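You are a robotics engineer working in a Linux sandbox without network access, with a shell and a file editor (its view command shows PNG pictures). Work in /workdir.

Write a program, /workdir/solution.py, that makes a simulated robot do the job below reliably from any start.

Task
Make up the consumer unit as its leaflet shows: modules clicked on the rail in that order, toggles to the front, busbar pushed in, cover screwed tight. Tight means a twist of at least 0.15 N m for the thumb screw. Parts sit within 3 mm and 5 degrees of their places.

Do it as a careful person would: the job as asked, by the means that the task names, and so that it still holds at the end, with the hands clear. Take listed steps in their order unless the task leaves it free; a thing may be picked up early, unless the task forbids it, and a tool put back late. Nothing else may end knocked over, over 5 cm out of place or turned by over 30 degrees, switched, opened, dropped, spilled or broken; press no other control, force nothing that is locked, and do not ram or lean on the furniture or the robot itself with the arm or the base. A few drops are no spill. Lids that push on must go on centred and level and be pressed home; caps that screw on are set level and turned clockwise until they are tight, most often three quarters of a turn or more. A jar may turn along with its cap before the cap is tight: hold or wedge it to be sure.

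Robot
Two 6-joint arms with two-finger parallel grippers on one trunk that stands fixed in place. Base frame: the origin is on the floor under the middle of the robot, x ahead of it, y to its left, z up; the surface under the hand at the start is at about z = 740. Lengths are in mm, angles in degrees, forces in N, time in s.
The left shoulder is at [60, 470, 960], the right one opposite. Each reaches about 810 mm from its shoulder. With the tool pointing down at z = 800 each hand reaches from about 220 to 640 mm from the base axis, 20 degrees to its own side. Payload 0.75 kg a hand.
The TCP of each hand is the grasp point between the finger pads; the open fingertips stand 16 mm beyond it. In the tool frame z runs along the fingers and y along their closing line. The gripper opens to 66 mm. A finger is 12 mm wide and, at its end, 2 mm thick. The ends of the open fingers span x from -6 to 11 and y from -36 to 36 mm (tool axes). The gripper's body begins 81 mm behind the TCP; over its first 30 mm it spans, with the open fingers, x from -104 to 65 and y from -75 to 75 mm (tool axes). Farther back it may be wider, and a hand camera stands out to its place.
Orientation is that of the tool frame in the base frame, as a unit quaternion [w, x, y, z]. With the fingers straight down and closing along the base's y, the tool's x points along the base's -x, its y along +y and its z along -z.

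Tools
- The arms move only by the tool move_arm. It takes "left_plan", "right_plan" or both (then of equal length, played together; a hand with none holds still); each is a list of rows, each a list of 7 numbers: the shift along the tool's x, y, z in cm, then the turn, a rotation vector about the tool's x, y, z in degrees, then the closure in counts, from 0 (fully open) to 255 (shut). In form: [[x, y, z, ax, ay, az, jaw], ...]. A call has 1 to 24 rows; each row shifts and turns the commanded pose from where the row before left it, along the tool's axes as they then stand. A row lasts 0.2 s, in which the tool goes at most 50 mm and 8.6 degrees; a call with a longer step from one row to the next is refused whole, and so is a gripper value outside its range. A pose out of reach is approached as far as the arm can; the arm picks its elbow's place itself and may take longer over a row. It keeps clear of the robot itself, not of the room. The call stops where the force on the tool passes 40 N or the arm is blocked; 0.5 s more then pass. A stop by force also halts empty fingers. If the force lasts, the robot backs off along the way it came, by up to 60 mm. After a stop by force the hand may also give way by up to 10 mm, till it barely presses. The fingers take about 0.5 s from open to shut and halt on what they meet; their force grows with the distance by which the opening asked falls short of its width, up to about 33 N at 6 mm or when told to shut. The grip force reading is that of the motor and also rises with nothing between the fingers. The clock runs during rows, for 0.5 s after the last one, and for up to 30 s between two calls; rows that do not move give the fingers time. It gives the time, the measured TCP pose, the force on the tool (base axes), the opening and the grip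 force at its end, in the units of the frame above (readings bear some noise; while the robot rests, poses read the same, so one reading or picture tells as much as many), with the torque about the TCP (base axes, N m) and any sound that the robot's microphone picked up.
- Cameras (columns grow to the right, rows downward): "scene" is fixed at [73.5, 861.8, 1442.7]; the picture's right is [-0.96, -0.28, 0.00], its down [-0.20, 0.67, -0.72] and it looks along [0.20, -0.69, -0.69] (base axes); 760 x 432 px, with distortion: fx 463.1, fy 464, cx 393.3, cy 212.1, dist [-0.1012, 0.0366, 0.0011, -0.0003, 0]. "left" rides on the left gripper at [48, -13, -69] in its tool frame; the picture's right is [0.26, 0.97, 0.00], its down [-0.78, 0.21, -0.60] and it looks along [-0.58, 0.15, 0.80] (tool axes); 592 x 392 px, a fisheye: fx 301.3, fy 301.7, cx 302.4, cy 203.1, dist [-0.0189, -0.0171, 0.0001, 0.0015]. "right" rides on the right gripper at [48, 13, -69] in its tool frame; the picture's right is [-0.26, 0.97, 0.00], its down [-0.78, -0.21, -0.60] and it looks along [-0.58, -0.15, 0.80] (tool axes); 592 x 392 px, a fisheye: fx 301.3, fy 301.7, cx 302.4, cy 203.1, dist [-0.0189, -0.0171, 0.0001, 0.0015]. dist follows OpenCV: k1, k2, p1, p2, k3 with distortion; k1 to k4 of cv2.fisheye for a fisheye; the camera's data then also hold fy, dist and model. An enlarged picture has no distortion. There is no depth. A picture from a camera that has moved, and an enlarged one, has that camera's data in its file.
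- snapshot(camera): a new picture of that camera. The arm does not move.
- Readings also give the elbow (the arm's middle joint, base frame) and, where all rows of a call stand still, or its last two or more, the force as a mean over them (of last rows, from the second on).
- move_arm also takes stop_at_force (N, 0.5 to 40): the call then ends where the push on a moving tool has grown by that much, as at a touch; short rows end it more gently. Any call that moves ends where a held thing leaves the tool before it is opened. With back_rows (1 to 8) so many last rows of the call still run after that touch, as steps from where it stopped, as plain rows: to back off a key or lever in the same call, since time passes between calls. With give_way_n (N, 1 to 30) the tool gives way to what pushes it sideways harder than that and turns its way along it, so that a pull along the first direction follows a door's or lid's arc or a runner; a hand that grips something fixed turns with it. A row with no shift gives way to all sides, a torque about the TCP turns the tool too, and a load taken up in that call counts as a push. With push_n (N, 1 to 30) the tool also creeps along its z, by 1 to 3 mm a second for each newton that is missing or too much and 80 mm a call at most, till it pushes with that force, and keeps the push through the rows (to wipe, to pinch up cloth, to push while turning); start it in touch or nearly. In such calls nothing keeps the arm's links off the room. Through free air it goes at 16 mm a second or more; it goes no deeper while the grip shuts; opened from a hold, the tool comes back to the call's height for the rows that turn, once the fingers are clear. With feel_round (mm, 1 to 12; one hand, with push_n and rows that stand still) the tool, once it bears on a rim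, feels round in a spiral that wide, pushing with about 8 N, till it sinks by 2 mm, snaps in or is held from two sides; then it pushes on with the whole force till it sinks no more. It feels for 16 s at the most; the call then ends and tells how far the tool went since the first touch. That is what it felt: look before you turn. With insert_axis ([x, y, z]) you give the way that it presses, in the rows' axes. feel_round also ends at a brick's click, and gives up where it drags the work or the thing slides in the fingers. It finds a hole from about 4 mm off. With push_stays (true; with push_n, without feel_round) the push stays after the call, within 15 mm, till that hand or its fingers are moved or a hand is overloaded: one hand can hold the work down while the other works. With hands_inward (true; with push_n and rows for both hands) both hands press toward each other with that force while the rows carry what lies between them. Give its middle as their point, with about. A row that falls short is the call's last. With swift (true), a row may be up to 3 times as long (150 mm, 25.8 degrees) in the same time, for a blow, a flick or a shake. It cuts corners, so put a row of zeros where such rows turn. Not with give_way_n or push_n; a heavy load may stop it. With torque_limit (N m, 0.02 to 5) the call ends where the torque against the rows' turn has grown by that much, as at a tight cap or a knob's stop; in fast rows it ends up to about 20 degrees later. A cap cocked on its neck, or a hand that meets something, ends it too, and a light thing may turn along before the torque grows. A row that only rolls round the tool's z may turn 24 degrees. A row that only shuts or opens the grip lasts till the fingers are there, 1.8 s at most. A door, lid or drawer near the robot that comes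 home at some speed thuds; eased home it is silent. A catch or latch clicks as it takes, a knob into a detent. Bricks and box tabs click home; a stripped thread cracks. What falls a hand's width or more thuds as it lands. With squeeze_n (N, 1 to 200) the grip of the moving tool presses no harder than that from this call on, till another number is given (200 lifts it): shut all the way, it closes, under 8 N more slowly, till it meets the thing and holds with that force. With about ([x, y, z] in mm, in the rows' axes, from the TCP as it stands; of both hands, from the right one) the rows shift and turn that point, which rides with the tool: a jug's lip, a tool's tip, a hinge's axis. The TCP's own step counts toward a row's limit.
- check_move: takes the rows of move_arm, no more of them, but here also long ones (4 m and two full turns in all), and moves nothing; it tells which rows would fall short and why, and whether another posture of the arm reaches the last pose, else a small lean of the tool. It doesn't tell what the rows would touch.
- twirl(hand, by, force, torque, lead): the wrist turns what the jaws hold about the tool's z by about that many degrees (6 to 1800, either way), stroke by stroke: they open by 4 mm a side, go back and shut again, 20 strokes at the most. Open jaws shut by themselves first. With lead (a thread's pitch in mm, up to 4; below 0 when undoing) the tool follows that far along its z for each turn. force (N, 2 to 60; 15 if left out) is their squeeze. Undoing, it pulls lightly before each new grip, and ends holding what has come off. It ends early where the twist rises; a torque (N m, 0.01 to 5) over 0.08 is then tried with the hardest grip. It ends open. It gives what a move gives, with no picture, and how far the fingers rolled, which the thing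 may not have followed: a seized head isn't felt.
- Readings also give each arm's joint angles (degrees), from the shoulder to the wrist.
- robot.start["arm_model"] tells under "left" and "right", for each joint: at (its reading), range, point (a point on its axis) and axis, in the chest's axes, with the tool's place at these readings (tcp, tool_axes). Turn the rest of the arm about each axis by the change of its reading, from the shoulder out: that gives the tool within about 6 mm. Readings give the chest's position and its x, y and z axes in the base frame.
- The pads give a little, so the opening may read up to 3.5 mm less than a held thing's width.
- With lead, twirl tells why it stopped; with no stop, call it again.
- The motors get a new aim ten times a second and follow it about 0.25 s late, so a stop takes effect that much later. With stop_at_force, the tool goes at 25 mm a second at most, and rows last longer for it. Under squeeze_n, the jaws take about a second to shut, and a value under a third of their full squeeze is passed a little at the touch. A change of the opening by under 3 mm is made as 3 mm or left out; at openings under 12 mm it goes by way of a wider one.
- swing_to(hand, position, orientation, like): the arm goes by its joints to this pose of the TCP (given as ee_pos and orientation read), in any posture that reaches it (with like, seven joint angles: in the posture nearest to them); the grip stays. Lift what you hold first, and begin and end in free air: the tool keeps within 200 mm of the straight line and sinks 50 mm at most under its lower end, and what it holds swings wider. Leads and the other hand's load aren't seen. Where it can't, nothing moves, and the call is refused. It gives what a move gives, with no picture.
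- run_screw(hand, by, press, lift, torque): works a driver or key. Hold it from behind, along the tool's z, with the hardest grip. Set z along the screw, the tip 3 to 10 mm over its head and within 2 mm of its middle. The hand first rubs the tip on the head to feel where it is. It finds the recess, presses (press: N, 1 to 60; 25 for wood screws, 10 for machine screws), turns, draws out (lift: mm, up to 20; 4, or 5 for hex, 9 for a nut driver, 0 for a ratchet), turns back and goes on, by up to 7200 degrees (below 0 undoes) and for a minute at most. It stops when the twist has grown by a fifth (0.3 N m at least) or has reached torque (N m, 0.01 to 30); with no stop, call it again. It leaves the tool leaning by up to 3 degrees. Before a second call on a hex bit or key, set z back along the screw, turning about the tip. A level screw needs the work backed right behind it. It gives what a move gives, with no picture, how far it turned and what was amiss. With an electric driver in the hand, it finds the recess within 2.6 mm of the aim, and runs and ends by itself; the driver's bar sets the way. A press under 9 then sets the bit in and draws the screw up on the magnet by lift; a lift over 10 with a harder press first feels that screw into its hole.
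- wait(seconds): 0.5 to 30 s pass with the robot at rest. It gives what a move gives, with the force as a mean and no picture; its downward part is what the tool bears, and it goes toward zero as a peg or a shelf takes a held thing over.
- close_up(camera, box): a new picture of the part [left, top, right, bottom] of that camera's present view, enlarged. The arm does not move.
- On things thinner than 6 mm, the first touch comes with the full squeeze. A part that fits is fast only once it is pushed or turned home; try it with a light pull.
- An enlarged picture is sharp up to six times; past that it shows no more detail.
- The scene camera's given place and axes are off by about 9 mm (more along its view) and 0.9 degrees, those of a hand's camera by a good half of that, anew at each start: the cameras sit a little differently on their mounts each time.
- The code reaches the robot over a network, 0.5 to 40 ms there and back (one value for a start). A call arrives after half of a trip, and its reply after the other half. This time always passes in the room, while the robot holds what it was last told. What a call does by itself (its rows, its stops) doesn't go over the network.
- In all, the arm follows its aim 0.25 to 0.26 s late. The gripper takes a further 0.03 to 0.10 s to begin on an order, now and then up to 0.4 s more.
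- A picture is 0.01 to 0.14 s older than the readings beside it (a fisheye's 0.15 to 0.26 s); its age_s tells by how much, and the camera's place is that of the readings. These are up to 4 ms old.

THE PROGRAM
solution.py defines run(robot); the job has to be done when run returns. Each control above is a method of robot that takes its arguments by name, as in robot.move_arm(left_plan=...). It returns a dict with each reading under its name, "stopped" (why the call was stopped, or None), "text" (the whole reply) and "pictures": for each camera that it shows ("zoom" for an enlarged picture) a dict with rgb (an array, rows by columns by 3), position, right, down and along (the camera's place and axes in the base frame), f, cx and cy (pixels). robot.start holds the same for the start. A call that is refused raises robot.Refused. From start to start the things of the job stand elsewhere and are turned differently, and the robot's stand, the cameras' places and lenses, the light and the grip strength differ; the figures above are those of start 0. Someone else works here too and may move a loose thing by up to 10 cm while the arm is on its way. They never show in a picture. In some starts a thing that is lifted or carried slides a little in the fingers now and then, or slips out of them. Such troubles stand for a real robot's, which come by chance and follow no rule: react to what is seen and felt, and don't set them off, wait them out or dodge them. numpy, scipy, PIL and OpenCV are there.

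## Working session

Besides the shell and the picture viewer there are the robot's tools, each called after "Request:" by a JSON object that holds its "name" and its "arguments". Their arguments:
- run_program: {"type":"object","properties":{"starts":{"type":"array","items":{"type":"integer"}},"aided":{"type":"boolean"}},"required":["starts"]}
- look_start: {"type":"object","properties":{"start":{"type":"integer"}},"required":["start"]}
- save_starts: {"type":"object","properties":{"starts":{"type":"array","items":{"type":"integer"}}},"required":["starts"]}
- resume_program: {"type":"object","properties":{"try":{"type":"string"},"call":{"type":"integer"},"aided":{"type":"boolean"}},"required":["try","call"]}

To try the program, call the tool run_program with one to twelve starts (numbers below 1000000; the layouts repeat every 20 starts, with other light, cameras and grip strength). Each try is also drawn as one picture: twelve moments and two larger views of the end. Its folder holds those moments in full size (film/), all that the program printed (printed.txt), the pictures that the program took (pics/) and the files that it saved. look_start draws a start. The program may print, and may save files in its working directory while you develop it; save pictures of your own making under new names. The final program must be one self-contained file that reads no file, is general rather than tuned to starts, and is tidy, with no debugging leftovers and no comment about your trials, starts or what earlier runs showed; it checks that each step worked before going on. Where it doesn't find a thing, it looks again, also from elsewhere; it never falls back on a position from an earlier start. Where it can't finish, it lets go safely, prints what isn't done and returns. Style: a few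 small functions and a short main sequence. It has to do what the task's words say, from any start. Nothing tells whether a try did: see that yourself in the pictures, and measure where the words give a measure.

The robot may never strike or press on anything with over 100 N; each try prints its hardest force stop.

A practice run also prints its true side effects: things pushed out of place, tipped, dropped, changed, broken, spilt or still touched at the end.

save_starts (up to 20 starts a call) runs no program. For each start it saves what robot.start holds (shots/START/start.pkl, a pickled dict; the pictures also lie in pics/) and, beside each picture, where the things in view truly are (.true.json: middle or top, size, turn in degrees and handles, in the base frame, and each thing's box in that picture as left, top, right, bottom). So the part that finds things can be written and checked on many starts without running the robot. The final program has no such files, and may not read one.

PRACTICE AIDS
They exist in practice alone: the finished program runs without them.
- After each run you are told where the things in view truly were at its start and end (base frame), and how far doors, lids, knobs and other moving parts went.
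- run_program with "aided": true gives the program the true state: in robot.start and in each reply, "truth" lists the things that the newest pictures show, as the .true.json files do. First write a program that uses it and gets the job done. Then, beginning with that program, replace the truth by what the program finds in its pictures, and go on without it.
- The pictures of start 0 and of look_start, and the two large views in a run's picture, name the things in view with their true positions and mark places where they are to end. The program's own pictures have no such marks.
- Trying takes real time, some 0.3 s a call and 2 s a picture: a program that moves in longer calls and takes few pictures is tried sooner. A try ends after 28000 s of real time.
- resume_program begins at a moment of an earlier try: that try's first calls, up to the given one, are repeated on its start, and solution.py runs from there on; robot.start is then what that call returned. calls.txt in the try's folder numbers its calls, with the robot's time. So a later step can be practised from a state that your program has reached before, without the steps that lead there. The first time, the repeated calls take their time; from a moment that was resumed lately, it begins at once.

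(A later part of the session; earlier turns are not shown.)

```bash
cd /workdir; cat src/plan.py src/detect.py src/dbg.py stub.py build.py
```

```text
from detect import *


# ---------------------------------------------------------------- planning grasps and regrasps

CARRY, HOVER, REGRASP = 102, 90, 10         # heights over the board for loads and fingertips; the cost of a regrasp


class Relief:
    """The heights of all that stands on the bench, widened by a margin."""
    CELL, ORIGIN = 2.0, np.array([0, -800])

    def __init__(self, board, things):
        self.level = board.pose[2, 3]
        xy = np.stack(np.meshgrid(np.arange(450), np.arange(900)), -1) * self.CELL + self.ORIGIN
        behind = (xy - board.pose[:2, 3]) @ board.pose[:2, 1] - 185
        self.heights = np.float32(self.level - BOARD_HEIGHT + 1.4 * behind.clip(0))      # the table and the leaflet
        self.heights[xy[..., 0] < 172] = self.level + 90                                # the robot's stand
        for thing in board, *things:
            for low, high in *thing.shape.boxes, thing.corners[[0, -1]] * [1, 1, 0.05]:
                P, mask = apply(thing.pose, box_corners(low, high)), np.zeros(self.heights.shape, np.uint8)
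                cv2.fillConvexPoly(mask, cv2.convexHull(np.int32(np.round((P[:, :2] - self.ORIGIN) / self.CELL))), 1)
                np.maximum(self.heights, P[:, 2].max(), out=self.heights, where=mask > 0)
        self.maps = np.array([cv2.dilate(self.heights, np.ones((n, n))) for n in (3, 9)])

    def under(self, P, wide=False):
        ij = np.int32((P[..., :2] - self.ORIGIN) / self.CELL + 0.5).clip(0, np.array(self.heights.shape[::-1]) - 1)
        return self.maps[np.int8(wide), ij[..., 1], ij[..., 0]]


def backed_off(T, floor):
    """Tool poses drawn back along the fingers till their tips are above the floor."""
    T, fall = T.copy(), np.maximum(-T[..., 2, 2], 0.6)
    T[..., :3, 3] -= T[..., :3, 2] * np.maximum((floor - T[..., 2, 3]) / fall + 16.4, 30)[..., None]
    return T


def grasp_costs(arm, thing, G, opening, poses, relief, fingers=True):
    """How awkward the grasp G is with the thing at each of the poses; infinite where it can't be made.
    Without fingers, only the rest of the hand has to keep clear."""
    T, cost = poses @ G, np.full(len(poses), np.inf)
    which = np.flatnonzero(T[:, 2, 2] < -0.35)
    lifted = T[which]
    lifted[:, 2, 3] += relief.level + CARRY - apply(poses[which], thing.corners)[..., 2].min(1)
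    q = np.array([arm.postures(P) for P in (T[which], lifted, backed_off(T[which], relief.level + HOVER))])
    q, which = q[:, np.isfinite(q).all((0, 2))], which[np.isfinite(q).all((0, 2))]
    points = hand_points(opening)[fingers | (hand_points(opening)[:, 2] < -30)]
    P, need = apply(T[which], points), np.interp(points[:, 2], [-81, 0], [10, 1.5])
    strain = np.maximum.reduce([36 - q[..., 2], 25 - q[..., 4], np.abs(q[..., 3]) - 70, np.abs(q[..., 5]) - 155, 0 * q[..., 0]])
    awkward = strain.max(0) / 5 + np.abs(q[0, :, 3::2]).sum(1) / 500 + 1.5 * (P[..., 2] - relief.under(P, wide=True) < need).any(1)
    awkward += 40 * (T[which, 2, 2] + 0.56).clip(0)
    cost[which] = np.where((P[..., 2] - relief.under(P, points[:, 2] < -60) < need).any(1), np.inf, awkward)
    return cost


def free_places(thing, board, relief):
    """Poses in which the thing can be put down on the board or just beside it, and how cramped each is."""
    grid = np.array([board.pose @ shift(x, y) for x in range(-400, 521, 20) for y in range(-133, 140, 10)])
    grid[:, 2, 3] = relief.under(grid[:, :3, 3])
    grid = grid[grid[:, 2, 3] < relief.level + 1]
    places, costs = [], []
    for rest, cost in [*zip(thing.rests, (0, 2, 2)), *((stand, 60) for stand in thing.stands)]:
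        low, high = apply(rest, thing.corners).min(0), apply(rest, thing.corners).max(0)
        middle, half = (low + high) / 2 * [1, 1, 0], (high - low) / 2 + 3
        foot = np.array(list(product(*(np.linspace(-h, h, int(h / 6) + 2) for h in half[:2]), [0])))
        for yaw in range(0, 360, 30):
            P = apply(grid @ turn(z=yaw), foot)
            flat = (np.abs(relief.under(P) - P[..., 2]) < 1).all(1)
            P = P[flat]
            places.append(grid[flat] @ turn(z=yaw) @ shift(*-middle) @ rest)
            costs.append(1.5 * (relief.under(P, wide=True) > P[..., 2] + 1).any(1) + 2 * (P[:, 0, 2] < relief.level - 1) + cost)
    return np.concatenate(places), np.concatenate(costs)


def plan_grasp(arms, thing, goal, board, relief):
    """The best next grasp toward having the thing in the first arm's hand, fit to go to the goal; with no
    goal, toward having it elsewhere. Gives the arm, the grasp and, unless that is the last one, places to
    put it down with their costs. Gives None where there is no way."""
    ways = list(product(arms, thing.grasps))

    def costs(poses):
        return np.array([grasp_costs(arm, thing, g.pose, g.opening, poses, relief) + g.cost for arm, g in ways])

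    def last_cost(arm, g):
        if arm is not arms[0] or not g.final:
            return np.inf
        return 0 if goal is None else grasp_costs(arm, thing, g.pose, g.opening, goal @ thing.twins, relief, False).min()

    now, last = costs(thing.pose @ thing.twins), np.array([last_cost(*way) for way in ways])
    here = now.min(1) + [4 * thing.mishaps[arm.hand, g.pose.tobytes()] for arm, g in ways]
    onward = np.full(len(ways), np.inf)
    direct = onward if goal is None else last
    if REGRASP < (here + direct).min() and here.min() < np.inf:
        places, cramp = free_places(thing, board, relief)
        there = costs(places)
        for _ in range(3):
            worth = (there + np.minimum(last, onward)[:, None]).min(0) + cramp + REGRASP
            onward = (there + worth).min(1, initial=np.inf)
    total = here + np.minimum(direct, onward)
    best = total.argmin()
    if np.isinf(total[best]):
        return None
    thing.pose = thing.pose @ thing.twins[now[best].argmin()]
    return *ways[best], None if direct[best] <= onward[best] else (places, worth)
from calib import *


# ---------------------------------------------------------------- finding things

class EdgeMaps:
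    """The edges of several views, laid on level planes over a patch of the bench and sorted by bearing."""
    BINS, RIM = 12, 90

    def __init__(self, views, low, high, cell):
        self.low, self.cell, self.planes = np.array(low, float), cell, {}
        self.size = np.int32((high - self.low) / cell) + 1
        self.views = [(view, *self.outline(view)) for view in views]

    @staticmethod
    def outline(view):
        """The view's mask of what the hand leaves free, and rays to its edges and a step along them."""
        def rays(uv):
            return np.c_[(uv - view.centre) / view.f, np.ones(len(uv))] @ view.pose[:3, :3].T

        h, w = view.img.shape[:2]
        grid = np.stack(np.meshgrid(np.arange(4, w, 8), np.arange(4, h, 8)), -1)
        free = view.shows(view.pose[:3, 3] + 200 * rays(grid.reshape(-1, 2))).reshape(grid.shape[:2])
        free = cv2.resize(cv2.erode(np.float32(free), np.ones((3, 3))), (w, h))
        slope = np.stack([cv2.Sobel(view.img, cv2.CV_32F, 1 - k, k) / 4 for k in (0, 1)], -1)
        slope = np.take_along_axis(slope, norm(slope, axis=3).argmax(2)[..., None, None], 2)[:, :, 0]
        v, u = np.nonzero(cv2.Canny(np.int16(1000 * slope[..., 0]), np.int16(1000 * slope[..., 1]), 35, 50, L2gradient=True) * (free > 0.5))
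        size, along = norm(slope[v, u], axis=1), unit_vector(slope[v, u])[:, ::-1] * [1, -1]
        order = np.argsort(size)
        return free, rays(np.c_[u, v])[order], rays(np.c_[u, v] + along)[order], (size ** 2 / (size ** 2 + 0.08 ** 2))[order]

    def plane(self, z):
        """By bearing and cell, from 0 to 4: how well the views agree on an edge at this height."""
        if z not in self.planes:
            w, h = self.size + 2 * self.RIM
            origin = self.low - self.RIM * self.cell
            total, cover = np.zeros((self.BINS, h, w), np.float32), np.zeros((h, w), np.float32)
            for view, free, at, ahead, strength in self.views:
                eye = view.pose[:3, 3]
                a, b = ((eye + r * ((z - eye[2]) / r[:, 2:].clip(None, -0.2)) - [*origin, 0]) / self.cell for r in (at, ahead))
                ok = ((a[:, :2] > 0) & (a[:, :2] < [w - 1, h - 1])).all(1) & (at[:, 2] < -0.2)
                bearing = np.arctan2(*(b - a)[ok, 1::-1].T) / np.pi * self.BINS
                marks = np.zeros_like(total)
                for k in np.floor(bearing), np.ceil(bearing):
                    marks[np.int32(k) % self.BINS, np.int32(a[ok, 1] + 0.5), np.int32(a[ok, 0] + 0.5)] = strength[ok]
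                total += [cv2.dilate(m, np.ones((3, 3))) for m in marks]
                K = np.array([[view.f, 0, view.centre[0]], [0, view.f, view.centre[1]], [0, 0, 1]])
                H = K @ view.pose[:3, :3].T @ np.c_[np.eye(3, 2) * self.cell, [*origin, z] - eye]
                cover += cv2.warpPerspective(free, H, (int(w), int(h)), flags=cv2.WARP_INVERSE_MAP)
            total /= cover.clip(1)
            self.planes[z] = np.uint8((total - 0.6 * cv2.blur(total.mean(0), (5, 5))).clip(0, 0.8) * 5 + 0.5)
        return self.planes[z]

    def sweep(self, thing, level, tumbled=False):
        """The poses of the thing on a level, best first by the edges that they meet."""
        (w, h), shape = self.size, thing.shape
        best, which, poses = np.zeros((h, w), np.float32), np.zeros((h, w), int), []
        for rest in thing.tumbles() if tumbled else [*thing.rests, *thing.stands]:
            rest = shift(*-apply(rest, thing.middle)[:2], level) @ rest
            P, D = apply(rest, shape.P), shape.D @ rest[:3, :3].T
            seen = np.flatnonzero(shape.seen_from(apply(inv(rest), [0, 0, level + 350])) & (np.abs(D[:, 2]) < 0.75))
            bearings = unit_vector(D[seen, :2])
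            share = np.cumsum(1 / (np.abs(bearings @ bearings.T) > 0.9).sum(1) ** tumbled)
            seen = seen[np.searchsorted(share, np.linspace(0, share[-1], 60))]
            planes = [self.plane(z) for z in 2 * self.cell * np.round(P[seen, 2] / (2 * self.cell))]
            for yaw in np.linspace(0, 360, 2 * int(1.6 * norm(P[seen, :2], axis=1).max() / self.cell + 6), endpoint=False):
                cells = np.int32(apply(turn(z=yaw), P[seen])[:, :2] / self.cell + self.RIM + 0.5)
                bins = np.int32(np.round((np.degrees(np.arctan2(D[seen, 1], D[seen, 0])) + yaw) / 180 * self.BINS)) % self.BINS
                total = np.zeros((h, w), np.uint8)
                for plane, k, (i, j) in zip(planes, bins, cells):
                    total += plane[k, j:j + h, i:i + w]
                better = total > best
                best[better], which[better] = total[better], len(poses)
                poses.append(turn(z=yaw) @ rest)
        rank = best + cv2.GaussianBlur(best, (0, 0), 1) / 240
        j, i = np.nonzero(rank == cv2.dilate(rank, np.ones((7, 7))))
        order = np.argsort(-rank[j, i])[:400]
        return [shift(*(self.low + self.cell * np.array([i, j]))) @ poses[which[j, i]] for j, i in zip(j[order], i[order])]


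def lookalikes(thing, T):
    """A pose and those that may be taken for it: turned half round and, for the busbar, off by a tooth."""
    about = shift(*apply(T, thing.middle))
    return [about @ turn(z=a) @ inv(about) @ T @ shift(x) for a in (0, 180) for x in (0, -PITCH, PITCH)[:3 if thing.name == 'busbar' else 1]]


def spot(view, thing, near):
    """The best fit of a large thing within 250 mm of a point, in a view whose pose is only roughly known."""
    poses = EdgeMaps([view], near[:2] - 250, near[:2] + 250, 3.0).sweep(thing, near[2])[:3]
    return max((best_fit(view, thing.shape, T, (5, 5, 10, 3, 3, 2), tries=8) for pose in poses for T in lookalikes(thing, pose)),
               key=lambda r: r[1])


def confirm(views, thing, T, others):
    """Fits the thing near T in the views that show it. Gives its pose, its score and, best first, each view with its own fit."""
    hull = apply(T, thing.corners)
    views = sorted(views, key=lambda view: norm(view.pose[:2, 3] - T[:2, 3]) / 1000 - view.shows(hull).mean())[:3]
    sights = [(view, thing.shape) for view in views if view.shows(hull).mean() > 0.45]
    if not sights:
        return T, 0.0, []
    for _ in range(3):
        before, frame = T, shift(*apply(T, thing.middle))
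        T, score = fit(sights, T, leeway(T, (3, 3, 2, 5, 5, 5), frame), (8, 5, 3), others)
        if score < 0.5 or norm(gap(before, T)[3:]) < 3:
            break
    fits = [fit([sight], T, leeway(T, (2, 2, 1, 0.5, 0.5, 1), frame), (4, 3), others) for sight in sights]
    fits = sorted(zip(fits, sights), key=lambda r: -r[0][1])
    scores = [score for (_, score), _ in fits]
    return T, (scores[0] + sum(scores)) / (len(scores) + 1), [(view, G) for (G, _), (view, _) in fits]


HUES = {'red': (2, -1, -1), 'yellow': (3, 2, -5), 'green': (-1, 2, -1), 'blue': (-1, 0, 1)}
SHADES = {'screw': (box_corners((-4, -4, 20), (4, 4, 24)), -2.0, -0.4),
          'busbar': ([(x, 0, 10) for x in range(-56, 57, 16)], -0.9, -0.15),
          'blank': ([(0, y, 62) for y in (-15, -5, 5, 15)] + [(0, y, 42) for y in (-34, 34)], -0.35, 1.0)}


def in_shade(view, thing, T, others):
    """Whether a colourless thing at T shows as the grey that it should be, against the picture's white."""
    if thing.name not in SHADES:
        return True
    points, darkest, brightest = SHADES[thing.name]
    P = apply(T, points)[view.shows(apply(T, points), others)]
    if 2 * len(P) < len(points):
        return False
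    shade = np.median(view.sample(view.project(P)[None])[0], 0) - np.percentile(view.img[::8, ::8], 99, (0, 1))
    return darkest < shade.mean() < brightest and np.ptp(shade) < 0.27


def name_of(view, thing, T, others):
    """What a thing of this shape at T is, if the view tells: modules go by their toggles' colours."""
    if thing.name not in (*HUES, 'black', 'blank'):
        return thing.name
    half, _, top = thing.corners[-1]
    xs = (half - 5) * unit_vector(apply(inv(T), view.pose[:3, 3]))[0] + np.array([-1.5, 0, 1.5])
    toggle = apply(T, list(product(xs, [-12.4, -11.4, -10.4, *[11.4, 12.4, 13.4] * (thing.name == 'blank')], [top - 4])))
    body = apply(T, list(product(xs, np.linspace(10, 21, 6), [NOSE_TOP - 2])))
    if not view.shows(np.r_[toggle, body], others).all():
        return None
    toggle, body = (view.sample(view.project(P)[None])[0] for P in (toggle, body))
    tint = toggle.mean(0) - np.percentile(body, 85, axis=0)
    name_of.tint = tint  # dev
    hues = unit_vector(np.array(list(HUES.values()))) @ tint
    if hues.max() > 0.13 - 0.1 * min(tint.mean(), 0):
        return list(HUES)[hues.argmax()]
    return 'black' if tint.mean() < -0.4 else 'blank'


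def voted_name(seen, thing, others):
    """The name that most of the views give, or else the first of them."""
    names = [name_of(view, thing, T, others) for view, T in seen if in_shade(view, thing, T, others)]
    return max(filter(None, names), key=names.count, default=None)


def hole_votes(views, blank, near, others):
    """How many more views tell that the blank has its terminal's hole at its front than at its back."""
    votes = 0
    for view in views:
        T, score = fit([(view, blank.shape)], near, leeway(near, (3, 3, 1, 0.5, 0.5, 1)), (8, 5, 3), others)
        slant = unit_vector(apply(inv(T), view.pose[:3, 3]))[1]
        P = apply(T, list(product((-7, -2, 2, 7), [np.sign(slant) * 41], (21, 23, 25))))
        if score > 0.8 and abs(slant) > 0.27 and view.shows(P, others).all():
            contrast = view.sample(view.project(P)[None]).reshape(4, -1).mean(1) @ [0.5, -0.5, -0.5, 0.5]
            votes += np.sign(slant) * (int(contrast < 0.01) - int(contrast > 0.07))
    return votes


def overlaps(thing, T, others):
    """Whether the thing at T would stand in the room of one of the others."""
    core = apply(T, thing.middle + np.r_[0.6 * (thing.corners - thing.middle), [[0, 0, 0]]])
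    return any(((P > other.corners[0] - 1) & (P < other.corners[-1] + 1)).all(1).any()
               for other in others for P in [apply(inv(other.pose), core)])


def rested(thing, T, board):
    """The pose with the thing set level if it nearly is, and set on the board or the table if it nearly is."""
    def ground(P):
        return board.pose[2, 3] - BOARD_HEIGHT * (np.abs(apply(inv(board.pose), P)) > board.corners[-1] + 3)[..., :2].any(-1)

    middle, P = shift(*apply(T, thing.middle)), apply(T, thing.shape.P)
    height = (P[:, 2] - ground(P)).min()
    for rest in *thing.rests, *thing.stands:
        up = (T @ inv(rest))[:3, 2]
        if up[2] > np.cos(np.radians(20 if thing.name == 'screw' else 5)):
            T = middle @ swing(up, [0, 0, 1]) @ inv(middle) @ T
            height = (T @ inv(rest))[2, 3] - ground(middle[:3, 3])
    return shift(z=-height * (height < 8)) @ T
"""development hooks: logging of moves and overlays of fits"""
import pickle,time,os,sys,json
import vis,arm
from arm import *
np.set_printoptions(precision=2,suppress=True,linewidth=220)
N=[0]; cv2.setNumThreads(0)
def draw(view,items,others=(),scale=1):
    im=np.ascontiguousarray((255*(view.rgb[:,:,::-1]/255.)**.8).astype(np.uint8))
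    for shape,T in items:
        m=edge_marks(view,shape,T,[o for o in list(items)+list(others) if o[1] is not T],3)
        if not len(m[0]): continue
        w=edge_rows(view,T,m,0.9)[:,1]
        for p,ww in zip(view.project(apply(T,m[0])),w): cv2.circle(im,(int(round(p[0]*16)),int(round(p[1]*16))),16,(0,255,0) if ww>.4 else (255,0,255),-1,cv2.LINE_AA,4)
    return im
def show(view,items,tag='',others=()):
    N[0]+=1; os.makedirs('ov',exist_ok=True)
    cv2.imwrite(f'ov/{N[0]:03d}_{tag}.jpg',draw(view,items,others),[1,88]); return N[0]
def truth(robot,name,k=0):
    t=[t for t in robot.start['truth'] if t['name']==name][k]
    return shift(*t['centre'][:2],t['foot_top_z'][0])@turn(z=t['yaw'])
def pv(T): return np.r_[T[:3,3],rotvec(T@turn(z=-yaw_of(T)))[:2],yaw_of(T)]
class Cap(Exception): pass
class Proxy:
    """counts calls, logs replies"""
    def __init__(s,robot,n=0): s.r=robot; s.n=n; s.cap=1e9; s.start=robot.start; s.Refused=robot.Refused; s.f=open('calls.log','w'); s.g=open('truth.log','w')
    def __getattr__(s,name):
        def f(**kw):
            t=time.time(); r=getattr(s.r,name)(**kw); s.n+=1
            if name=='close_up' and r.get('truth'): s.truth=r['truth']; print(json.dumps([s.n,N[0],r['truth']]),file=s.g,flush=True)
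            if name not in('close_up','snapshot','check_move'):
                h=kw.get('hand') or ('left' if 'left_plan' in kw else 'right' if 'right_plan' in kw else 'left')
                extra={k:v for k,v in r.items() if not k.startswith(('left','right','chest','stopped in','stops so')) and k not in('t','text','pictures','truth') and v}
                opts={k:(len(v) if k.endswith('plan') else v) for k,v in kw.items()}
                print(s.n,r['t'],name,opts,r[h+'_ee_pos'],'F',r[h+'_wrist_force'],'M',r[h+'_ft_torque'],'w',r[h+'_grip_width'],r[h+'_grip_force'],extra or '',file=s.f,flush=True)
                if r['t']>s.cap: s.cap=1e9; raise Cap()
            return r
        return f
LOGF=[]
def log(*a):
    if not LOGF: LOGF.append(open('dev.log','w'))
    print(*a,file=LOGF[0],flush=True)
class Pk(pickle.Pickler):
    def persistent_id(s,o): return 'robot' if isinstance(o,Proxy) else None
def checkpoint(robot,name,state):
    with open(f'ck_{name}.pkl','wb') as f: pickle.dump((robot.n,N[0]),f); Pk(f).dump(state)
    log('CHECKPOINT',name,'call',robot.n)
def restore(robot,path):
    class U(pickle.Unpickler):
        def persistent_load(s,p): return robot
    with open(path,'rb') as f:
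        robot.n,N[0]=pickle.load(f); return U(f).load()
def pic(path):
    import json
    j=json.load(open(path+'.json')); j['rgb']=cv2.imread(path+'.png')[:,:,::-1]
    return View(j,camera_pose(j))
def parfit(views,make,par,names,Ts,spread,rounds=3,step=.4):
    """coordinate search on shape parameters; one pose per view"""
    par=dict(par)
    def sc(p):
        sh=make(**p); out=[fit([(v,sh)],T,spread,(5,3)) for v,T in zip(views,Ts)]
        return np.mean([o[1] for o in out]),[o[0] for o in out]
    best,Ts=sc(par)
    for r in range(rounds):
        for n in names:
            for d in (step,-step,3*step,-3*step):
                while True:
                    p=dict(par); p[n]+=d; s,T2=sc(p)
                    if s>best+1e-4: best,par,Ts=s,p,T2
                    else: break
        step/=2
    return par,best,Ts
KEPT=[]
def keep(tag,a,v):
    KEPT.append(dict(tag=tag,hand=a.hand,pose=v.pose,tool=a.pose,width=a.width,rgb=v.rgb,f=v.f,c=v.centre)); return len(KEPT)
import sys; sys.path.insert(0,'/workdir/src')
from exp import *
def run(robot): work(robot,leaf=True)
"""builds the single-file program from src/ ; usage: python3 build.py out.py"""
import re,sys
LOCAL='geo vis parts arm calib detect plan bench job'.split()
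out=[]
for m in LOCAL:
    lines=open(f'/workdir/src/{m}.py').read().split('\n')
    lines=[l for l in lines if not l.rstrip().endswith('# dev') and not re.match(r'from (%s) import \*'%'|'.join(LOCAL),l)]
    out.append('\n'.join(lines).strip('\n'))
head=open('/workdir/src/head.txt').read()
open(sys.argv[1],'w').write(head+'\n\n\n'.join(out)+'\n')
```

```bash
cd /workdir; cat src/parts.py src/exp.py src/calib.py src/head.txt
```

```text
from vis import *


# ---------------------------------------------------------------- the kit's parts
# Each has its origin under its middle, x along the rail to the right, y to the back, z up.

RAIL_Y, RAIL_TOP, WALL_TOP, RIB_TOP, POST_TOP = 15.0, 20.0, 21.8, 30.0, 60.0
POST_X, POST_Y = 85.0, -72.0
FOOT, SHOULDER, NOSE_TOP, NOSE = 5.5, 43.6, 63.3, 22.4
PITCH, SEAT_Z, TABLE, BOARD_HEIGHT = 18.0, 14.0, 740.0, 9.0
COVER_TOP, HANDLE_X, HANDLE_Y, HANDLE_TOP = 41.3, 117.2, 3.0, 57.4


def unit_shape():
    s = Shape()
    s.rect(-125, 125, -95, 95, WALL_TOP, 0.7, 5)
    s.rect(-121.3, 121.3, -91.3, 91.3, WALL_TOP, -0.7, 5)
    s.solid(-125, 125, -95, 95, 0, 4)
    s.solid(-105, 105, RAIL_Y - 17.3, RAIL_Y + 17.3, RAIL_TOP - 2, RAIL_TOP)
    for a in -1, 1:
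        s.solid(a * 125, a * 121.3, -95, 95, 0, WALL_TOP)
        s.solid(-125, 125, a * 95, a * 91.3, 0, WALL_TOP)
        s.solid(a * POST_X - 5, a * POST_X + 5, POST_Y - 5, POST_Y + 5, 0, POST_TOP)
        s.ring(a * POST_X, POST_Y, POST_TOP, 6.9, 0.7)
        s.ring(a * POST_X, POST_Y, POST_TOP, 2.6, -1)
        s.block(a * 100.1, a * 103.9, RAIL_Y - 22.3, RAIL_Y + 22.3, RAIL_TOP, 32.9)
        s.path([(-100, RAIL_Y + a * 17.3, RAIL_TOP), (100, RAIL_Y + a * 17.3, RAIL_TOP)], 0, 4)
        s.solid(a * 15, a * 95, 71, 81, 0, 20)
    for x in range(-90, 91, 20):
        s.rect(x - 6, x + 6, RAIL_Y - 2.5, RAIL_Y + 2.5, RAIL_TOP, -1, 2)
    for x in -35, 50:
        s.block(x - 3.5, x + 3.5, -75.8, -27.4, 4, RIB_TOP, 0.5, 4)
    return s


@lru_cache
def module_shape(poles, plain=False):
    s, w = Shape(), poles * PITCH / 2 - 0.3
    s.block(-w, w, -41, 41, FOOT, SHOULDER)
    s.block(-w, w, -NOSE, NOSE, SHOULDER, NOSE_TOP)
    for a in -1, 1:
        s.solid(-w, w, a * 18.2, a * 41, 0, FOOT)
        s.path([(-w, a * 41, 0), (w, a * 41, 0)])
        for x in -w, w:
            s.path([(x, a * 41, FOOT), (x, a * 41, 0), (x, a * 18.2, 0), (x, a * 18.2, FOOT), (x, 0, FOOT)])
    if not plain:
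        for x, y in product(PITCH * (np.arange(poles) - (poles - 1) / 2), (-32.2, 32.2)):
            s.ring(x, y, SHOULDER + 0.1, 4.1, -1)
        s.rect(1 - w, w - 1, -20.4, 8.4, NOSE_TOP, -1, 2)
        s.block(2.4 - w, w - 2.4, -15.2, -7.6, NOSE_TOP, 72, 0, 2)
    return s


def busbar_shape():
    s = Shape()
    s.solid(-65, 65, -6.9, 6.9, 0, 13.6)
    s.rect(-64.6, 64.6, -6.6, 6.6, 14, 0, 2)
    s.rect(-65, 65, -6.9, 6.9, 0.3, 0, 4)
    for x in PITCH * np.arange(-3, 4):
        s.path([(x + 2, 7, 7.3), (x + 2, 16.7, 7.3), (x - 2, 16.7, 7.3), (x - 2, 7, 7.3)], 0, 1.2)
    return s


def cover_shape():
    s = Shape()
    s.rect(-125, 125, -95, 95, COVER_TOP, 0.5, 5)
    s.rect(-125, 125, -95, 95, 0, 0, 8)
    s.rect(-100.7, 100.7, -9.2, 39.1, COVER_TOP, 0, 5)
    s.rect(-54.7, 54.7, -66.7, -53.3, COVER_TOP, -1, 3)
    s.solid(-125, 125, -95, -9.2, 0, COVER_TOP)
    s.solid(-125, 125, 39.1, 95, 0, COVER_TOP)
    for a in -1, 1:
        s.solid(a * 100.7, a * 125, -95, 95, 0, COVER_TOP)
        s.ring(a * POST_X, POST_Y, COVER_TOP, 3.75, -1)
        s.block(a * (HANDLE_X - 5), a * (HANDLE_X + 5), HANDLE_Y - 21, HANDLE_Y + 21, COVER_TOP, HANDLE_TOP, -0.5)
    return s


@lru_cache
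def screw_shape():
    s = Shape()
    for r, z0, z1 in (2, 0, 12), (6.5, 12, 16), (11.45, 16, 27):
        s.cylinder(r, z0, z1)
    for r, z in (6.5, 12), (11.35, 16), (11.35, 26.9), (10.4, 28):
        s.ring(0, 0, z, r, 0, int(3 * r))
    return s


def finger_shape(width):
    """Both fingers in the tool's frame."""
    s = Shape()
    for a in -1, 1:
        def at(x, y, z):
            return x, a * (width / 2 + y), z
        s.path([at(16.2, 4.7, -30), at(7.35, 0, 16.4)], 0, 2.3)
        s.path([at(7.35, 0, 16.4), at(-2.35, -0.15, 16.1)], 0, 0.9)
        s.path([at(-2.35, -0.15, 16.1), at(-18.85, 4.33, -30)], 0, 2.3)
        s.path([at(7.35, 1.5, 16.4), at(16.5, 21.9, -30)], 0, 2.3)
        s.path([at(1.1, 1.7, -1.5), at(6.6, 4.7, -30)], 0, 2.8)
    return s


def finger_blocker(width):
    s = Shape()
    for a in -1, 1:
        for up in range(6, 79, 6):
            s.solid(-3 - 0.36 * up, 8 + 0.2 * up, a * width / 2, a * (width / 2 + 2 + 0.45 * up), 16.5 - up, 22.5 - up)
    return s


@lru_cache
def hand_points(width):
    """Points on the fingers, and in their rail, the camera, its bracket and the wrist, in the tool's frame."""
    up = np.array([0, 5, 12, 25, 40, 60])
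    fingers = [np.c_[x, a * (width / 2 + y), 16.4 - up]
               for a in (-1, 1) for x in (-2.5 - 0.36 * up, 7.5 + 0.2 * up) for y in (0 * up, 2 + 0.45 * up)]
    body = [product((-25, 0, 25), np.linspace(-78, 78, 7), (-81, -103)), product((44, 67), (-27, 0, 27), (-68, -100)),
            product((-52, -78, -104), (-26, 0, 26), [-104]), product([-118], (-26, 0, 26), (-120, -145)),
            product((-38, 0, 38), (-36, 36), range(-110, -241, -26))]
    return np.vstack([*fingers, *map(list, body)])


def board_shape():
    """The kit's board, with its top at z = 0, its two racks and its block for the screws."""
    s = Shape()
    s.rect(-420, 420, -150, 150, 0, 0, 8)
    s.solid(-420, 420, -150, 150, -BOARD_HEIGHT, 0)
    s.solid(163, 412, 40, 110, 0, 14)
    s.solid(163, 367, -95, -25, 0, 14)
    s.block(60, 143, 100, 130, 0, 14)
    return s


Grasp = namedtuple('Grasp', 'pose span opening cost final')


def grasps(tip, along, lean, span, opening, cost=0.0, final=False):
    """The two grasps, one for each side of the camera, that have the fingertips at tip and the
    fingers' flats along a bearing, with the hand leaning that way."""
    return [Grasp(shift(*tip) @ turn(z=along) @ turn(y=lean) @ down((0, 0, 0), yaw) @ shift(-2.5, 0, -16.4),
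                  span, opening, cost, final) for yaw in (180, 0)]


class Thing:
    """A part with the ways to grip it, its last known pose, and the poses in which it is found: its
    rests on the board and, besides these, its stands. Its twins are the motions that change nothing."""

    def __init__(self, name, shape, grasps=(), rests=(np.eye(4),), stands=(), twins=(np.eye(4),)):
        self.name, self.shape, self.grasps, self.pose, self.lost = name, shape, grasps, None, True
        self.rests, self.stands, self.twins = rests, stands, np.array(twins)
        self.corners = box_corners(shape.P.min(0), shape.P.max(0))
        self.middle = self.corners.mean(0)
        self.size = norm(self.corners[-1] - self.middle)
        self.mishaps = defaultdict(int)         # by hand and grasp

    def tumbles(self):
        """Poses in which it may lie after a fall, leaning or lying on something else."""
        slopes, lifts = (range(0, 106, 15), (-4, 10)) if self.size < 62 else ((0, 12), (0, 12, 24, 36))
        turns = [turn(slope * np.cos(a), slope * np.sin(a)) for slope in slopes
                 for a in np.linspace(0, 2 * np.pi, int(24 * np.sin(np.radians(slope))) or 1, endpoint=False)]
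        return [shift(z=lift - apply(T, self.shape.P)[:, 2].min()) @ T for T in turns for lift in lifts]


def module(name):
    poles = 2 if name in ('red', 'black') else 1
    w, ways = poles * PITCH / 2 - 0.3, []
    ways += grasps((3.5, 0, 49), 0, 0, 2 * NOSE, 62, 0, True)[:1] + grasps((0, 0, 48), 0, 0, 2 * NOSE, 62)[1:]
    for lean, z, cost in (22, 49, 1), (42, 50.5, 1.5), (55, 51, 2), (68, 52, 2), (90, 57.5, 5), (112, 59.5, 8):
        for side in -1, 1:
            x = side * (max(w - 12, -2) if lean > 80 else -2)
            ways += grasps((x, 0, z), 0, side * lean, 2 * NOSE, 62, cost)
    for lean in 0, -22, 22, -45, 45:
        ways += grasps((0, 0, 40), 90, lean, 2 * w, 2 * w + 15, 3 + abs(lean) / 20)
    rests = [np.eye(4), shift(z=w) @ turn(y=90), shift(z=w) @ turn(y=-90)]
    return Thing(name, module_shape(poles, name == 'blank'), ways, rests)


def busbar():
    ways = [g for lean, x, opening in product((0, -20, 20, -38, 38), (-9, 9), (42, 19))
            for g in grasps((x, 0, 6), 0, lean, 13.5, opening, abs(lean) / 5 + 3 * (opening < 40), abs(lean) < 30)]
    return Thing('busbar', busbar_shape(), ways)


def cover():
    ways = [g for side in (-1, 1) for z, opening, cost in ((2.5, 30, 0), (5, 17, 3))
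            for g in grasps((side * HANDLE_X, HANDLE_Y, COVER_TOP + z), side * 90, 0, 11.5, opening, cost, True)]
    return Thing('cover', cover_shape(), ways)


def screw():
    ways = [g for lean, x, z in [(0, 0, 18), (15, -1, 18), (30, -1.5, 18.5), (45, -2, 19.5), (60, -3, 20.5), (90, -4, 22),
                                 (120, -3, 23.5), (135, -2, 24.5), (150, -1.5, 25), (180, 0, 25)]
            for g in grasps((x, 0, z), 0, lean, 22.6, 36, min(lean, 90) / 15, lean < 65)]
    ways += [g._replace(pose=turn(z=90) @ shift(z=22) @ turn(x=90) @ g.pose) for g in grasps((0, 0, 7), 0, 0, 13.5, 26, 9)]
    rests = [shift(z=11.5) @ turn(y=-90), shift(z=28) @ turn(y=180)]
    return Thing('screw', screw_shape(), ways, rests, [shift(z=2)], [turn(z=a) for a in range(0, 360, 15)])
from dbg import *
from job import *
ORDER=[n for n,x in MODULES]
def new(robot): return Bench(robot,[cover(),*map(module,ORDER),busbar(),screw(),screw()])
def refresh(b):
    for t in b.loose:
        n=busbar() if t.name=='busbar' else cover() if t.name=='cover' else screw() if t.name=='screw' else module(t.name)
        t.__dict__.update({k:v for k,v in n.__dict__.items() if k not in('pose','lost')})
    b.__dict__.setdefault('shunned',[])
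    return b
def work(robot,ck=None,last=99,leaf=False,cap=1900):
    """runs the job from the start or from a checkpoint file (named by the steps done)"""
    robot=Proxy(robot); robot.cap=robot.start['t']+cap; first=int(ck.split('_')[-1][:-4]) if ck else 0
    b=refresh(restore(robot,'/workdir/runs/'+ck)) if ck else new(robot)
    try:
        if not ck: b.use(b.left)
        if leaf:
            L=b.left; L.go(down(apply(b.unit.pose,[50,110,290]),0,30)); cv2.imwrite('leaf.jpg',L.picture([140,0,470,260]).rgb[::-1,::-1,::-1])
        for i,(what,*step) in list(enumerate(plan_of_work()))[first:last]:
            log('STEP',i,what); attempt(b,*step); checkpoint(robot,str(i+1),b)
            if KEPT: pickle.dump((KEPT,b.unit.pose,robot.start.get('truth')),open(f'log{i}.pkl','wb')); KEPT.clear()
        log('DONE',b.working.reply['t'],'cpu',time.process_time())
    except Trouble as e:
        print('NOT DONE',what,e); log('FAILED',what)
    except Cap:
        print('CAP',what); log('CAP',what); return
    finally:
        if KEPT: pickle.dump((KEPT,b.unit.pose,robot.start.get('truth')),open('log99.pkl','wb'))
    if last==99: clear_away(b)
from arm import *


# ---------------------------------------------------------------- calibration

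def measure_fingers(arm):
    """Finds where the camera truly sits on the hand, from the fingers' edges."""
    sights = []
    for width in 25, 66:
        arm.grip(width)
        view = arm.picture([150, 90, 450, 390])
        view.pose, view.blockers = arm.read_mount, []
        sights.append((view, finger_shape(arm.width)))
    spread = 7, 5, 8, 0.4, 0.4, 0.4
    T, score = fit(sights, best_fit(*sights[0], np.eye(4), spread, tries=200)[0], np.diag(spread), anchor=np.eye(4))
    arm.mount = inv(T) @ arm.read_mount
    return score


def outlooks(arm, target, height, rng):
    """Random tool poses, with their joint angles, that see the target from about that height, clear of the fingers."""
    ray = arm.mount[:3, :3] @ unit_vector(np.array([0, -0.33, 1]))
    for far in np.linspace(0, 1, 1500):
        eye = target + rng.uniform(-1, 1, 3) * [110 + 100 * far, 90 + 600 * far, 35 + 50 * far] + [0, 0, height + 50 * far]
        T = down((0, 0, 0), rng.uniform(-110, 110))
        T = swing(T[:3, :3] @ ray, unit_vector(target - eye)) @ T
        T[:3, 3] = eye - apply(T, arm.mount[:3, 3])
        near = norm(T[:3, 3] - 200 * T[:3, 2] - arm.chain.points[1]) < 575
        q = arm.postures(T) if near and T[2, 2] < 0.6 * far - 0.8 and 240 < T[0, 3] < 480 else np.zeros(6)
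        if q[2] > 35 and q[4] > 25 and abs(q[3]) < 70 and abs(q[5]) < 110:
            yield T, q


def varied_outlooks(arm, target, rng):
    """Five outlooks with postures as unlike as can be, in an order of short ways."""
    found = list(islice(outlooks(arm, target, 290, rng), 30))
    chosen = found[:1]
    while len(chosen) < min(5, len(found)):
        chosen.append(max(found, key=lambda a: min(norm((a[1] - b[1]) * [1, 1, 1, 1, 1, 0.6]) for b in chosen)))
    return [T for T, q in sorted(chosen, key=lambda a: a[1][5] * np.sign(-arm.q[5]))]


def overview(arm, target, rng):
    """Goes to a handy outlook and takes a wide picture of the target; gives a list that is empty where there is none."""
    found = list(islice(outlooks(arm, target, 360, rng), 12))
    if found:
        arm.go(min(found, key=lambda a: norm(a[1] - arm.q) + 0.5 * norm((a[0] @ arm.mount)[:2, 3] - target[:2]))[0])
    return [arm.picture([130, 0, 470, 260]) for _ in found[:1]]


def solve_offsets(arm, seen, T, known):
    """Sets the joint offsets so that the sightings (joints, pose in the tool) agree on one level
    pose near T, which may shift unless it is known. Gives that pose and the worst miss."""
    spread = np.r_[1.5, 1, 1, 2.5, 2.5, 4, [0.7] * 3, [0.25] * 3, np.array([50, 50, 8, 10]) * (0.01 if known else 1)]

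    def misses(x):
        arm.offset, arm.flange = x[:6], nudge(np.eye(4), x[6:12])
        level = nudge(T, np.r_[x[12:15], 0, 0, x[15]])
        return level, np.array([gap(level, arm.pose_at(q) @ S) for q, S in seen]) / [0.7, 0.7, 0.7, 0.2, 0.2, 0.2]

    x = least_squares(lambda x: np.r_[misses(x)[1].ravel(), x / spread], np.zeros(16)).x
    level, miss = misses(x)
    return level, np.abs(miss).max()
"""Makes up a consumer unit: clicks its modules on the rail, pushes the busbar in and screws the cover on.

Parts are found by fitting their edges in the hand cameras' pictures. The left hand does the fitting;
the right hand brings it the parts that it cannot reach. Lengths are in mm, angles in degrees.
"""
```

```bash
cd /workdir; cat src/geo.py src/vis.py
```

```text
from collections import defaultdict, namedtuple
from functools import lru_cache
from itertools import islice, product

import cv2
import numpy as np
from numpy.linalg import norm
from scipy.optimize import least_squares
from scipy.spatial.transform import Rotation


# ---------------------------------------------------------------- rigid motions

def turn(x=0.0, y=0.0, z=0.0):
    """The 4x4 pose of a rotation vector in degrees."""
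    T = np.eye(4)
    T[:3, :3] = cv2.Rodrigues(np.radians([x, y, z]).astype(float))[0]
    return T


def shift(x=0.0, y=0.0, z=0.0):
    T = np.eye(4)
    T[:3, 3] = x, y, z
    return T


def inv(T):
    out = np.eye(4)
    out[:3, :3] = T[:3, :3].T
    out[:3, 3] = -T[:3, :3].T @ T[:3, 3]
    return out


def apply(T, points):
    """The points as moved by a pose, or by each of a stack of poses."""
    moved = np.asarray(points, float) @ np.swapaxes(T[..., :3, :3], -1, -2)
    return moved + (T[:3, 3] if T.ndim == 2 else T[..., None, :3, 3])


def rotvec(T):
    return np.degrees(Rotation.from_matrix(T[:3, :3]).as_rotvec())


def gap(A, B):
    """Shift (mm) and turn (degrees) that lead from pose A to pose B, in the outer axes."""
    return np.r_[B[:3, 3] - A[:3, 3], rotvec(B @ inv(A))]


def nudge(T, step):
    """The pose that lies at the given gap from T."""
    out = turn(*step[3:]) @ T
    out[:3, 3] = T[:3, 3] + step[:3]
    return out


def yaw_of(T):
    return np.degrees(np.arctan2(T[1, 0], T[0, 0]))


def levelled(T, z):
    return shift(*T[:2, 3], z) @ turn(z=yaw_of(T))


def box_corners(low, high):
    return np.array(list(product(*zip(low, high))), float)


def unit_vector(v):
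    return v / np.linalg.norm(v, axis=-1, keepdims=True)


def swing(a, b):
    """The shortest turn that takes one unit vector to another."""
    axis = np.cross(a, b)
    return turn(*np.degrees(axis / (norm(axis) + 1e-12) * np.arctan2(norm(axis), np.dot(a, b))))


def down(place, yaw, tilt=0.0, roll=0.0):
    """The tool pointing down, its camera looking toward yaw; tilt swings the fingers that way."""
    return shift(*place) @ turn(z=yaw) @ turn(y=180 - tilt) @ turn(x=roll)
from geo import *


# ---------------------------------------------------------------- pictures and edge fits

class View:
    """An enlarged picture, its camera's pose, and the (shape, pose) pairs that may hide things."""

    def __init__(self, pic, pose, blockers=()):
        self.rgb = np.asarray(pic['rgb'])
        self.img = cv2.GaussianBlur(np.log(self.rgb.astype(np.float32) + 25), (0, 0), 0.8)
        self.f, self.centre = pic['f'], np.array([pic['cx'], pic['cy']])
        self.pose, self.blockers = pose, list(blockers)

    def project(self, P):
        P = (P - self.pose[:3, 3]) @ self.pose[:3, :3]
        return P[..., :2] / np.maximum(P[..., 2:], 1e-3) * self.f + self.centre

    def inside(self, uv):
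        return ((uv > 3) & (uv < np.array(self.rgb.shape[1::-1]) - 4)).all(-1)

    def sample(self, uv):
        return cv2.remap(self.img, uv.astype(np.float32), None, cv2.INTER_LINEAR, borderMode=cv2.BORDER_REPLICATE)

    def shows(self, P, others=()):
        """Which of the points are in the picture and not hidden."""
        ok = self.inside(self.project(P))
        for shape, T in [*self.blockers, *others]:
            back = inv(T)
            ok[ok] = ~shape.hides(apply(back, P[ok]), apply(back, self.pose[:3, 3]), 0.6)
        return ok


class Shape:
    """Edge samples and solid boxes of a thing. Loops run anticlockwise as seen; their tone tells
    whether the inside is darker (-1), brighter (+1), either (0), or by which colour it differs.
    Samples on a round face carry its normal and count only where they lie on the outline."""

    def __init__(self):
        self.P, self.D, self.N, self.tone = np.zeros((4, 0, 3))
        self.boxes = np.zeros((0, 2, 3))

    def add(self, P, D, tone, normal=0.0):
        self.P = np.r_[self.P, P]
        self.D = np.r_[self.D, np.broadcast_to(D, P.shape)]
        self.N = np.r_[self.N, np.broadcast_to(normal, P.shape)]
        self.tone = np.r_[self.tone, np.broadcast_to(tone if np.ndim(tone) else np.array([0.5, 0.5, 1]) * tone, P.shape)]

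    def path(self, points, tone=0, step=2.5, normal=0.0):
        points = np.array(points, float)
            n = max(1, int(norm(b - a) / step))
            self.add(a + np.outer((np.arange(n) + 1) / (n + 1), b - a), unit_vector(b - a), tone, normal)

    def rect(self, x0, x1, y0, y1, z, tone=0, step=2.5):
        self.path([(x0, y0, z), (x1, y0, z), (x1, y1, z), (x0, y1, z), (x0, y0, z)], tone, step)

    def ring(self, x, y, z, r, tone=0, n=12):
        a = np.arange(n) * 2 * np.pi / n
        self.add(np.c_[x + r * np.cos(a), y + r * np.sin(a), z + 0 * a], np.c_[-np.sin(a), np.cos(a), 0 * a], tone)

    def solid(self, x0, x1, y0, y1, z0, z1):
        self.boxes = np.r_[self.boxes, [np.sort([[x0, y0, z0], [x1, y1, z1]], axis=0)]]

    def block(self, x0, x1, y0, y1, z0, z1, tone=0, step=2.5):
        """A solid box with its top and upright edges."""
        self.solid(x0, x1, y0, y1, z0, z1)
        self.rect(*sorted([x0, x1]), *sorted([y0, y1]), z1, tone, step)
        for x in x0, x1:
            for y in y0, y1:
                self.path([(x, y, z0), (x, y, z1)], 0, step)

    def cylinder(self, r, z0, z1, step=1.5):
        for a in np.radians(np.arange(0, 360, 15)):
            x, y = r * np.cos(a), r * np.sin(a)
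            self.path([(x, y, z0), (x, y, z1)], 0, step, np.array([x, y, 0]) / r)
            if x > 0.01 and y > 0.01:
                self.solid(-0.95 * x, 0.95 * x, -0.95 * y, 0.95 * y, z0, z1)

    def join(self, other, offset):
        """Takes in another shape that has been fixed to this one at an offset."""
        self.add(other.P + offset, other.D, other.tone, other.N)
        self.boxes = np.r_[self.boxes, other.boxes + offset]
        buried = ((self.P[:, None] > self.boxes[:, 0] + 0.2) & (self.P[:, None] < self.boxes[:, 1] - 0.2)).all(2).any(1)
        self.P, self.D, self.N, self.tone = (a[~buried] for a in (self.P, self.D, self.N, self.tone))

    def solids(self):
        """The same shape without its edges."""
        bare = Shape()
        bare.boxes = self.boxes
        return bare

    def hides(self, P, eye, grow):
        """Which points lie behind one of the boxes, as seen from the eye."""
        ray = (eye - P)[:, None] + 1e-9
        a, b = (self.boxes[:, 0] - grow - P[:, None]) / ray, (self.boxes[:, 1] + grow - P[:, None]) / ray
        near, far = np.minimum(a, b).max(2), np.maximum(a, b).min(2)
        return ((near < far) & (far > 0) & (near < 1)).any(1)

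    def seen_from(self, eye):
        """Which samples face the eye."""
        on_outline = np.abs((self.N * unit_vector(eye - self.P)).sum(1)) < 0.14
        return on_outline & ~self.hides(self.P, eye, -0.15)


def visible(view, shape, T, others):
    """Which samples of the shape at T the view shows."""
    ok = shape.seen_from(apply(inv(T), view.pose[:3, 3]))
    ok[ok] = view.shows(apply(T, shape.P[ok]), others)
    return ok


def edge_marks(view, shape, T, others, reach):
    """For each visible sample: its place on the shape, the edge's normal in the picture, and the
    places along that normal and the strengths of the three best edges within reach pixels."""
    ok = visible(view, shape, T, others)
    uv = view.project(apply(T, shape.P))
    along = view.project(apply(T, shape.P + 0.5 * shape.D)) - uv
    length = norm(along, axis=1)
    ok &= length > 0.25 * np.median(length)
    if not ok.any():
        return np.zeros((0, 3)), np.zeros((0, 2)), np.zeros((0, 3)), np.zeros((0, 3))
    uv, along, tone = uv[ok], along[ok] / length[ok, None], shape.tone[ok, None]
    normal = np.c_[along[:, 1], -along[:, 0]]
    steps = np.arange(-reach - 2, reach + 3)
    line = uv[:, None] + steps[:, None] * normal[:, None]
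    profile = sum(view.sample(line + s * along[:, None]) for s in (-2, 0, 2)) / 3
    slope = profile[:, 2:] - profile[:, :-2]
    size = norm(slope, axis=2)
    left, mid, right = size[:, :-2], size[:, 1:-1], size[:, 2:]
    strength = ((mid >= left) & (mid > right)) * mid ** 2 / (mid ** 2 + 0.06 ** 2) * (0.7 + np.minimum(mid, 0.3))
    strength = strength * np.where((slope[:, 1:-1] * tone).sum(2) < 0, 1 - np.abs(tone).max(2), 1)
    place = steps[2:-2] + 0.5 * (left - right) / np.minimum(left - 2 * mid + right, -1e-6)
    best = np.argsort(-strength / (1 + (steps[2:-2] / (2 * reach)) ** 2), axis=1)[:, :3]
    place = np.take_along_axis(place, best, 1) + (uv * normal).sum(1, keepdims=True)
    return shape.P[ok], normal, place, np.take_along_axis(strength, best, 1)


def edge_rows(view, T, marks, sigma):
    """Soft matches of samples to their edges: miss in pixels, weight, and pixels per gap of T."""
    P, normal, place, strength = marks
    P = apply(T, P)
    now = (view.project(P) * normal).sum(1)
    miss = place - now[:, None]
    w = strength * np.exp(-0.5 * np.minimum((miss / sigma) ** 2, 60))
    total = w.sum(1)
    slope = np.stack([(view.project(P + 0.05 * e) * normal).sum(1) - now for e in np.eye(3)], 1) / 0.05
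    return np.c_[(w * miss).sum(1) / (total + 1e-12), total / (total + 0.25),
                 slope, np.radians(np.cross(P - T[:3, 3], slope))]


def leeway(T, spread, frame=None):
    """The gaps of T that go with a spread in mm and degrees along and about a frame's axes, as columns."""
    frame = shift(*T[:3, 3]) if frame is None else frame
    A = np.kron(np.eye(2), frame[:3, :3])
    A[:3, 3:] = np.radians(np.cross(frame[:3, :3].T, T[:3, 3] - frame[:3, 3])).T
    return A * spread


def fit(sights, T, loose, reaches=(10, 5, 3), others=(), anchor=None):
    """Refines a pose T on the edges in (view, shape) pairs. It is drawn toward the anchor, the
    less the more leeway it has. Gives the pose and the share of edges found."""
    anchor = T if anchor is None else anchor
    stiff = np.linalg.inv(loose @ loose.T)

    def rows(sigma):
        return np.vstack([edge_rows(view, T, m, sigma) for (view, _), m in zip(sights, marks)])

    for reach in reaches:
        marks = [edge_marks(view, shape, T, others, reach) for view, shape in sights]
        if sum(len(m[0]) for m in marks) < 15:
            return T, 0.0
        for sigma in np.geomspace(0.6 * reach, max(0.7, 0.2 * reach), 4):
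            r = rows(sigma)
            weighed = r[:, 2:].T * r[:, 1] / (1.5 * sigma) ** 2 * min(1, 400 / reach / len(r))
            T = nudge(T, np.linalg.solve(weighed @ r[:, 2:] + stiff, weighed @ r[:, 0] + stiff @ gap(T, anchor)))
    return T, rows(0.9)[:, 1].mean() / 0.8 - 0.004 * gap(T, anchor) @ stiff @ gap(T, anchor)


def best_fit(view, shape, T, spread, frame=None, tries=12, others=()):
    """The best of several fits that start round T; a clearly good one ends the search. A fit
    gains nothing by hiding the shape."""
    loose, best, expected = leeway(T, spread, frame), (T, 0.0), visible(view, shape, T, others).sum()
    for i, step in enumerate(np.random.default_rng(0).normal(size=(tries, 6)) @ loose.T):
        found, score = fit([(view, shape)], nudge(T, 0.8 * step * (i > 0)), loose, (20, 10, 5, 3), others, T)
        score *= min(1, visible(view, shape, found, others).sum() / (0.8 * expected + 1))
        best = max(best, (found, score), key=lambda r: r[1])
        if best[1] > 0.88:
            break
    return best
```

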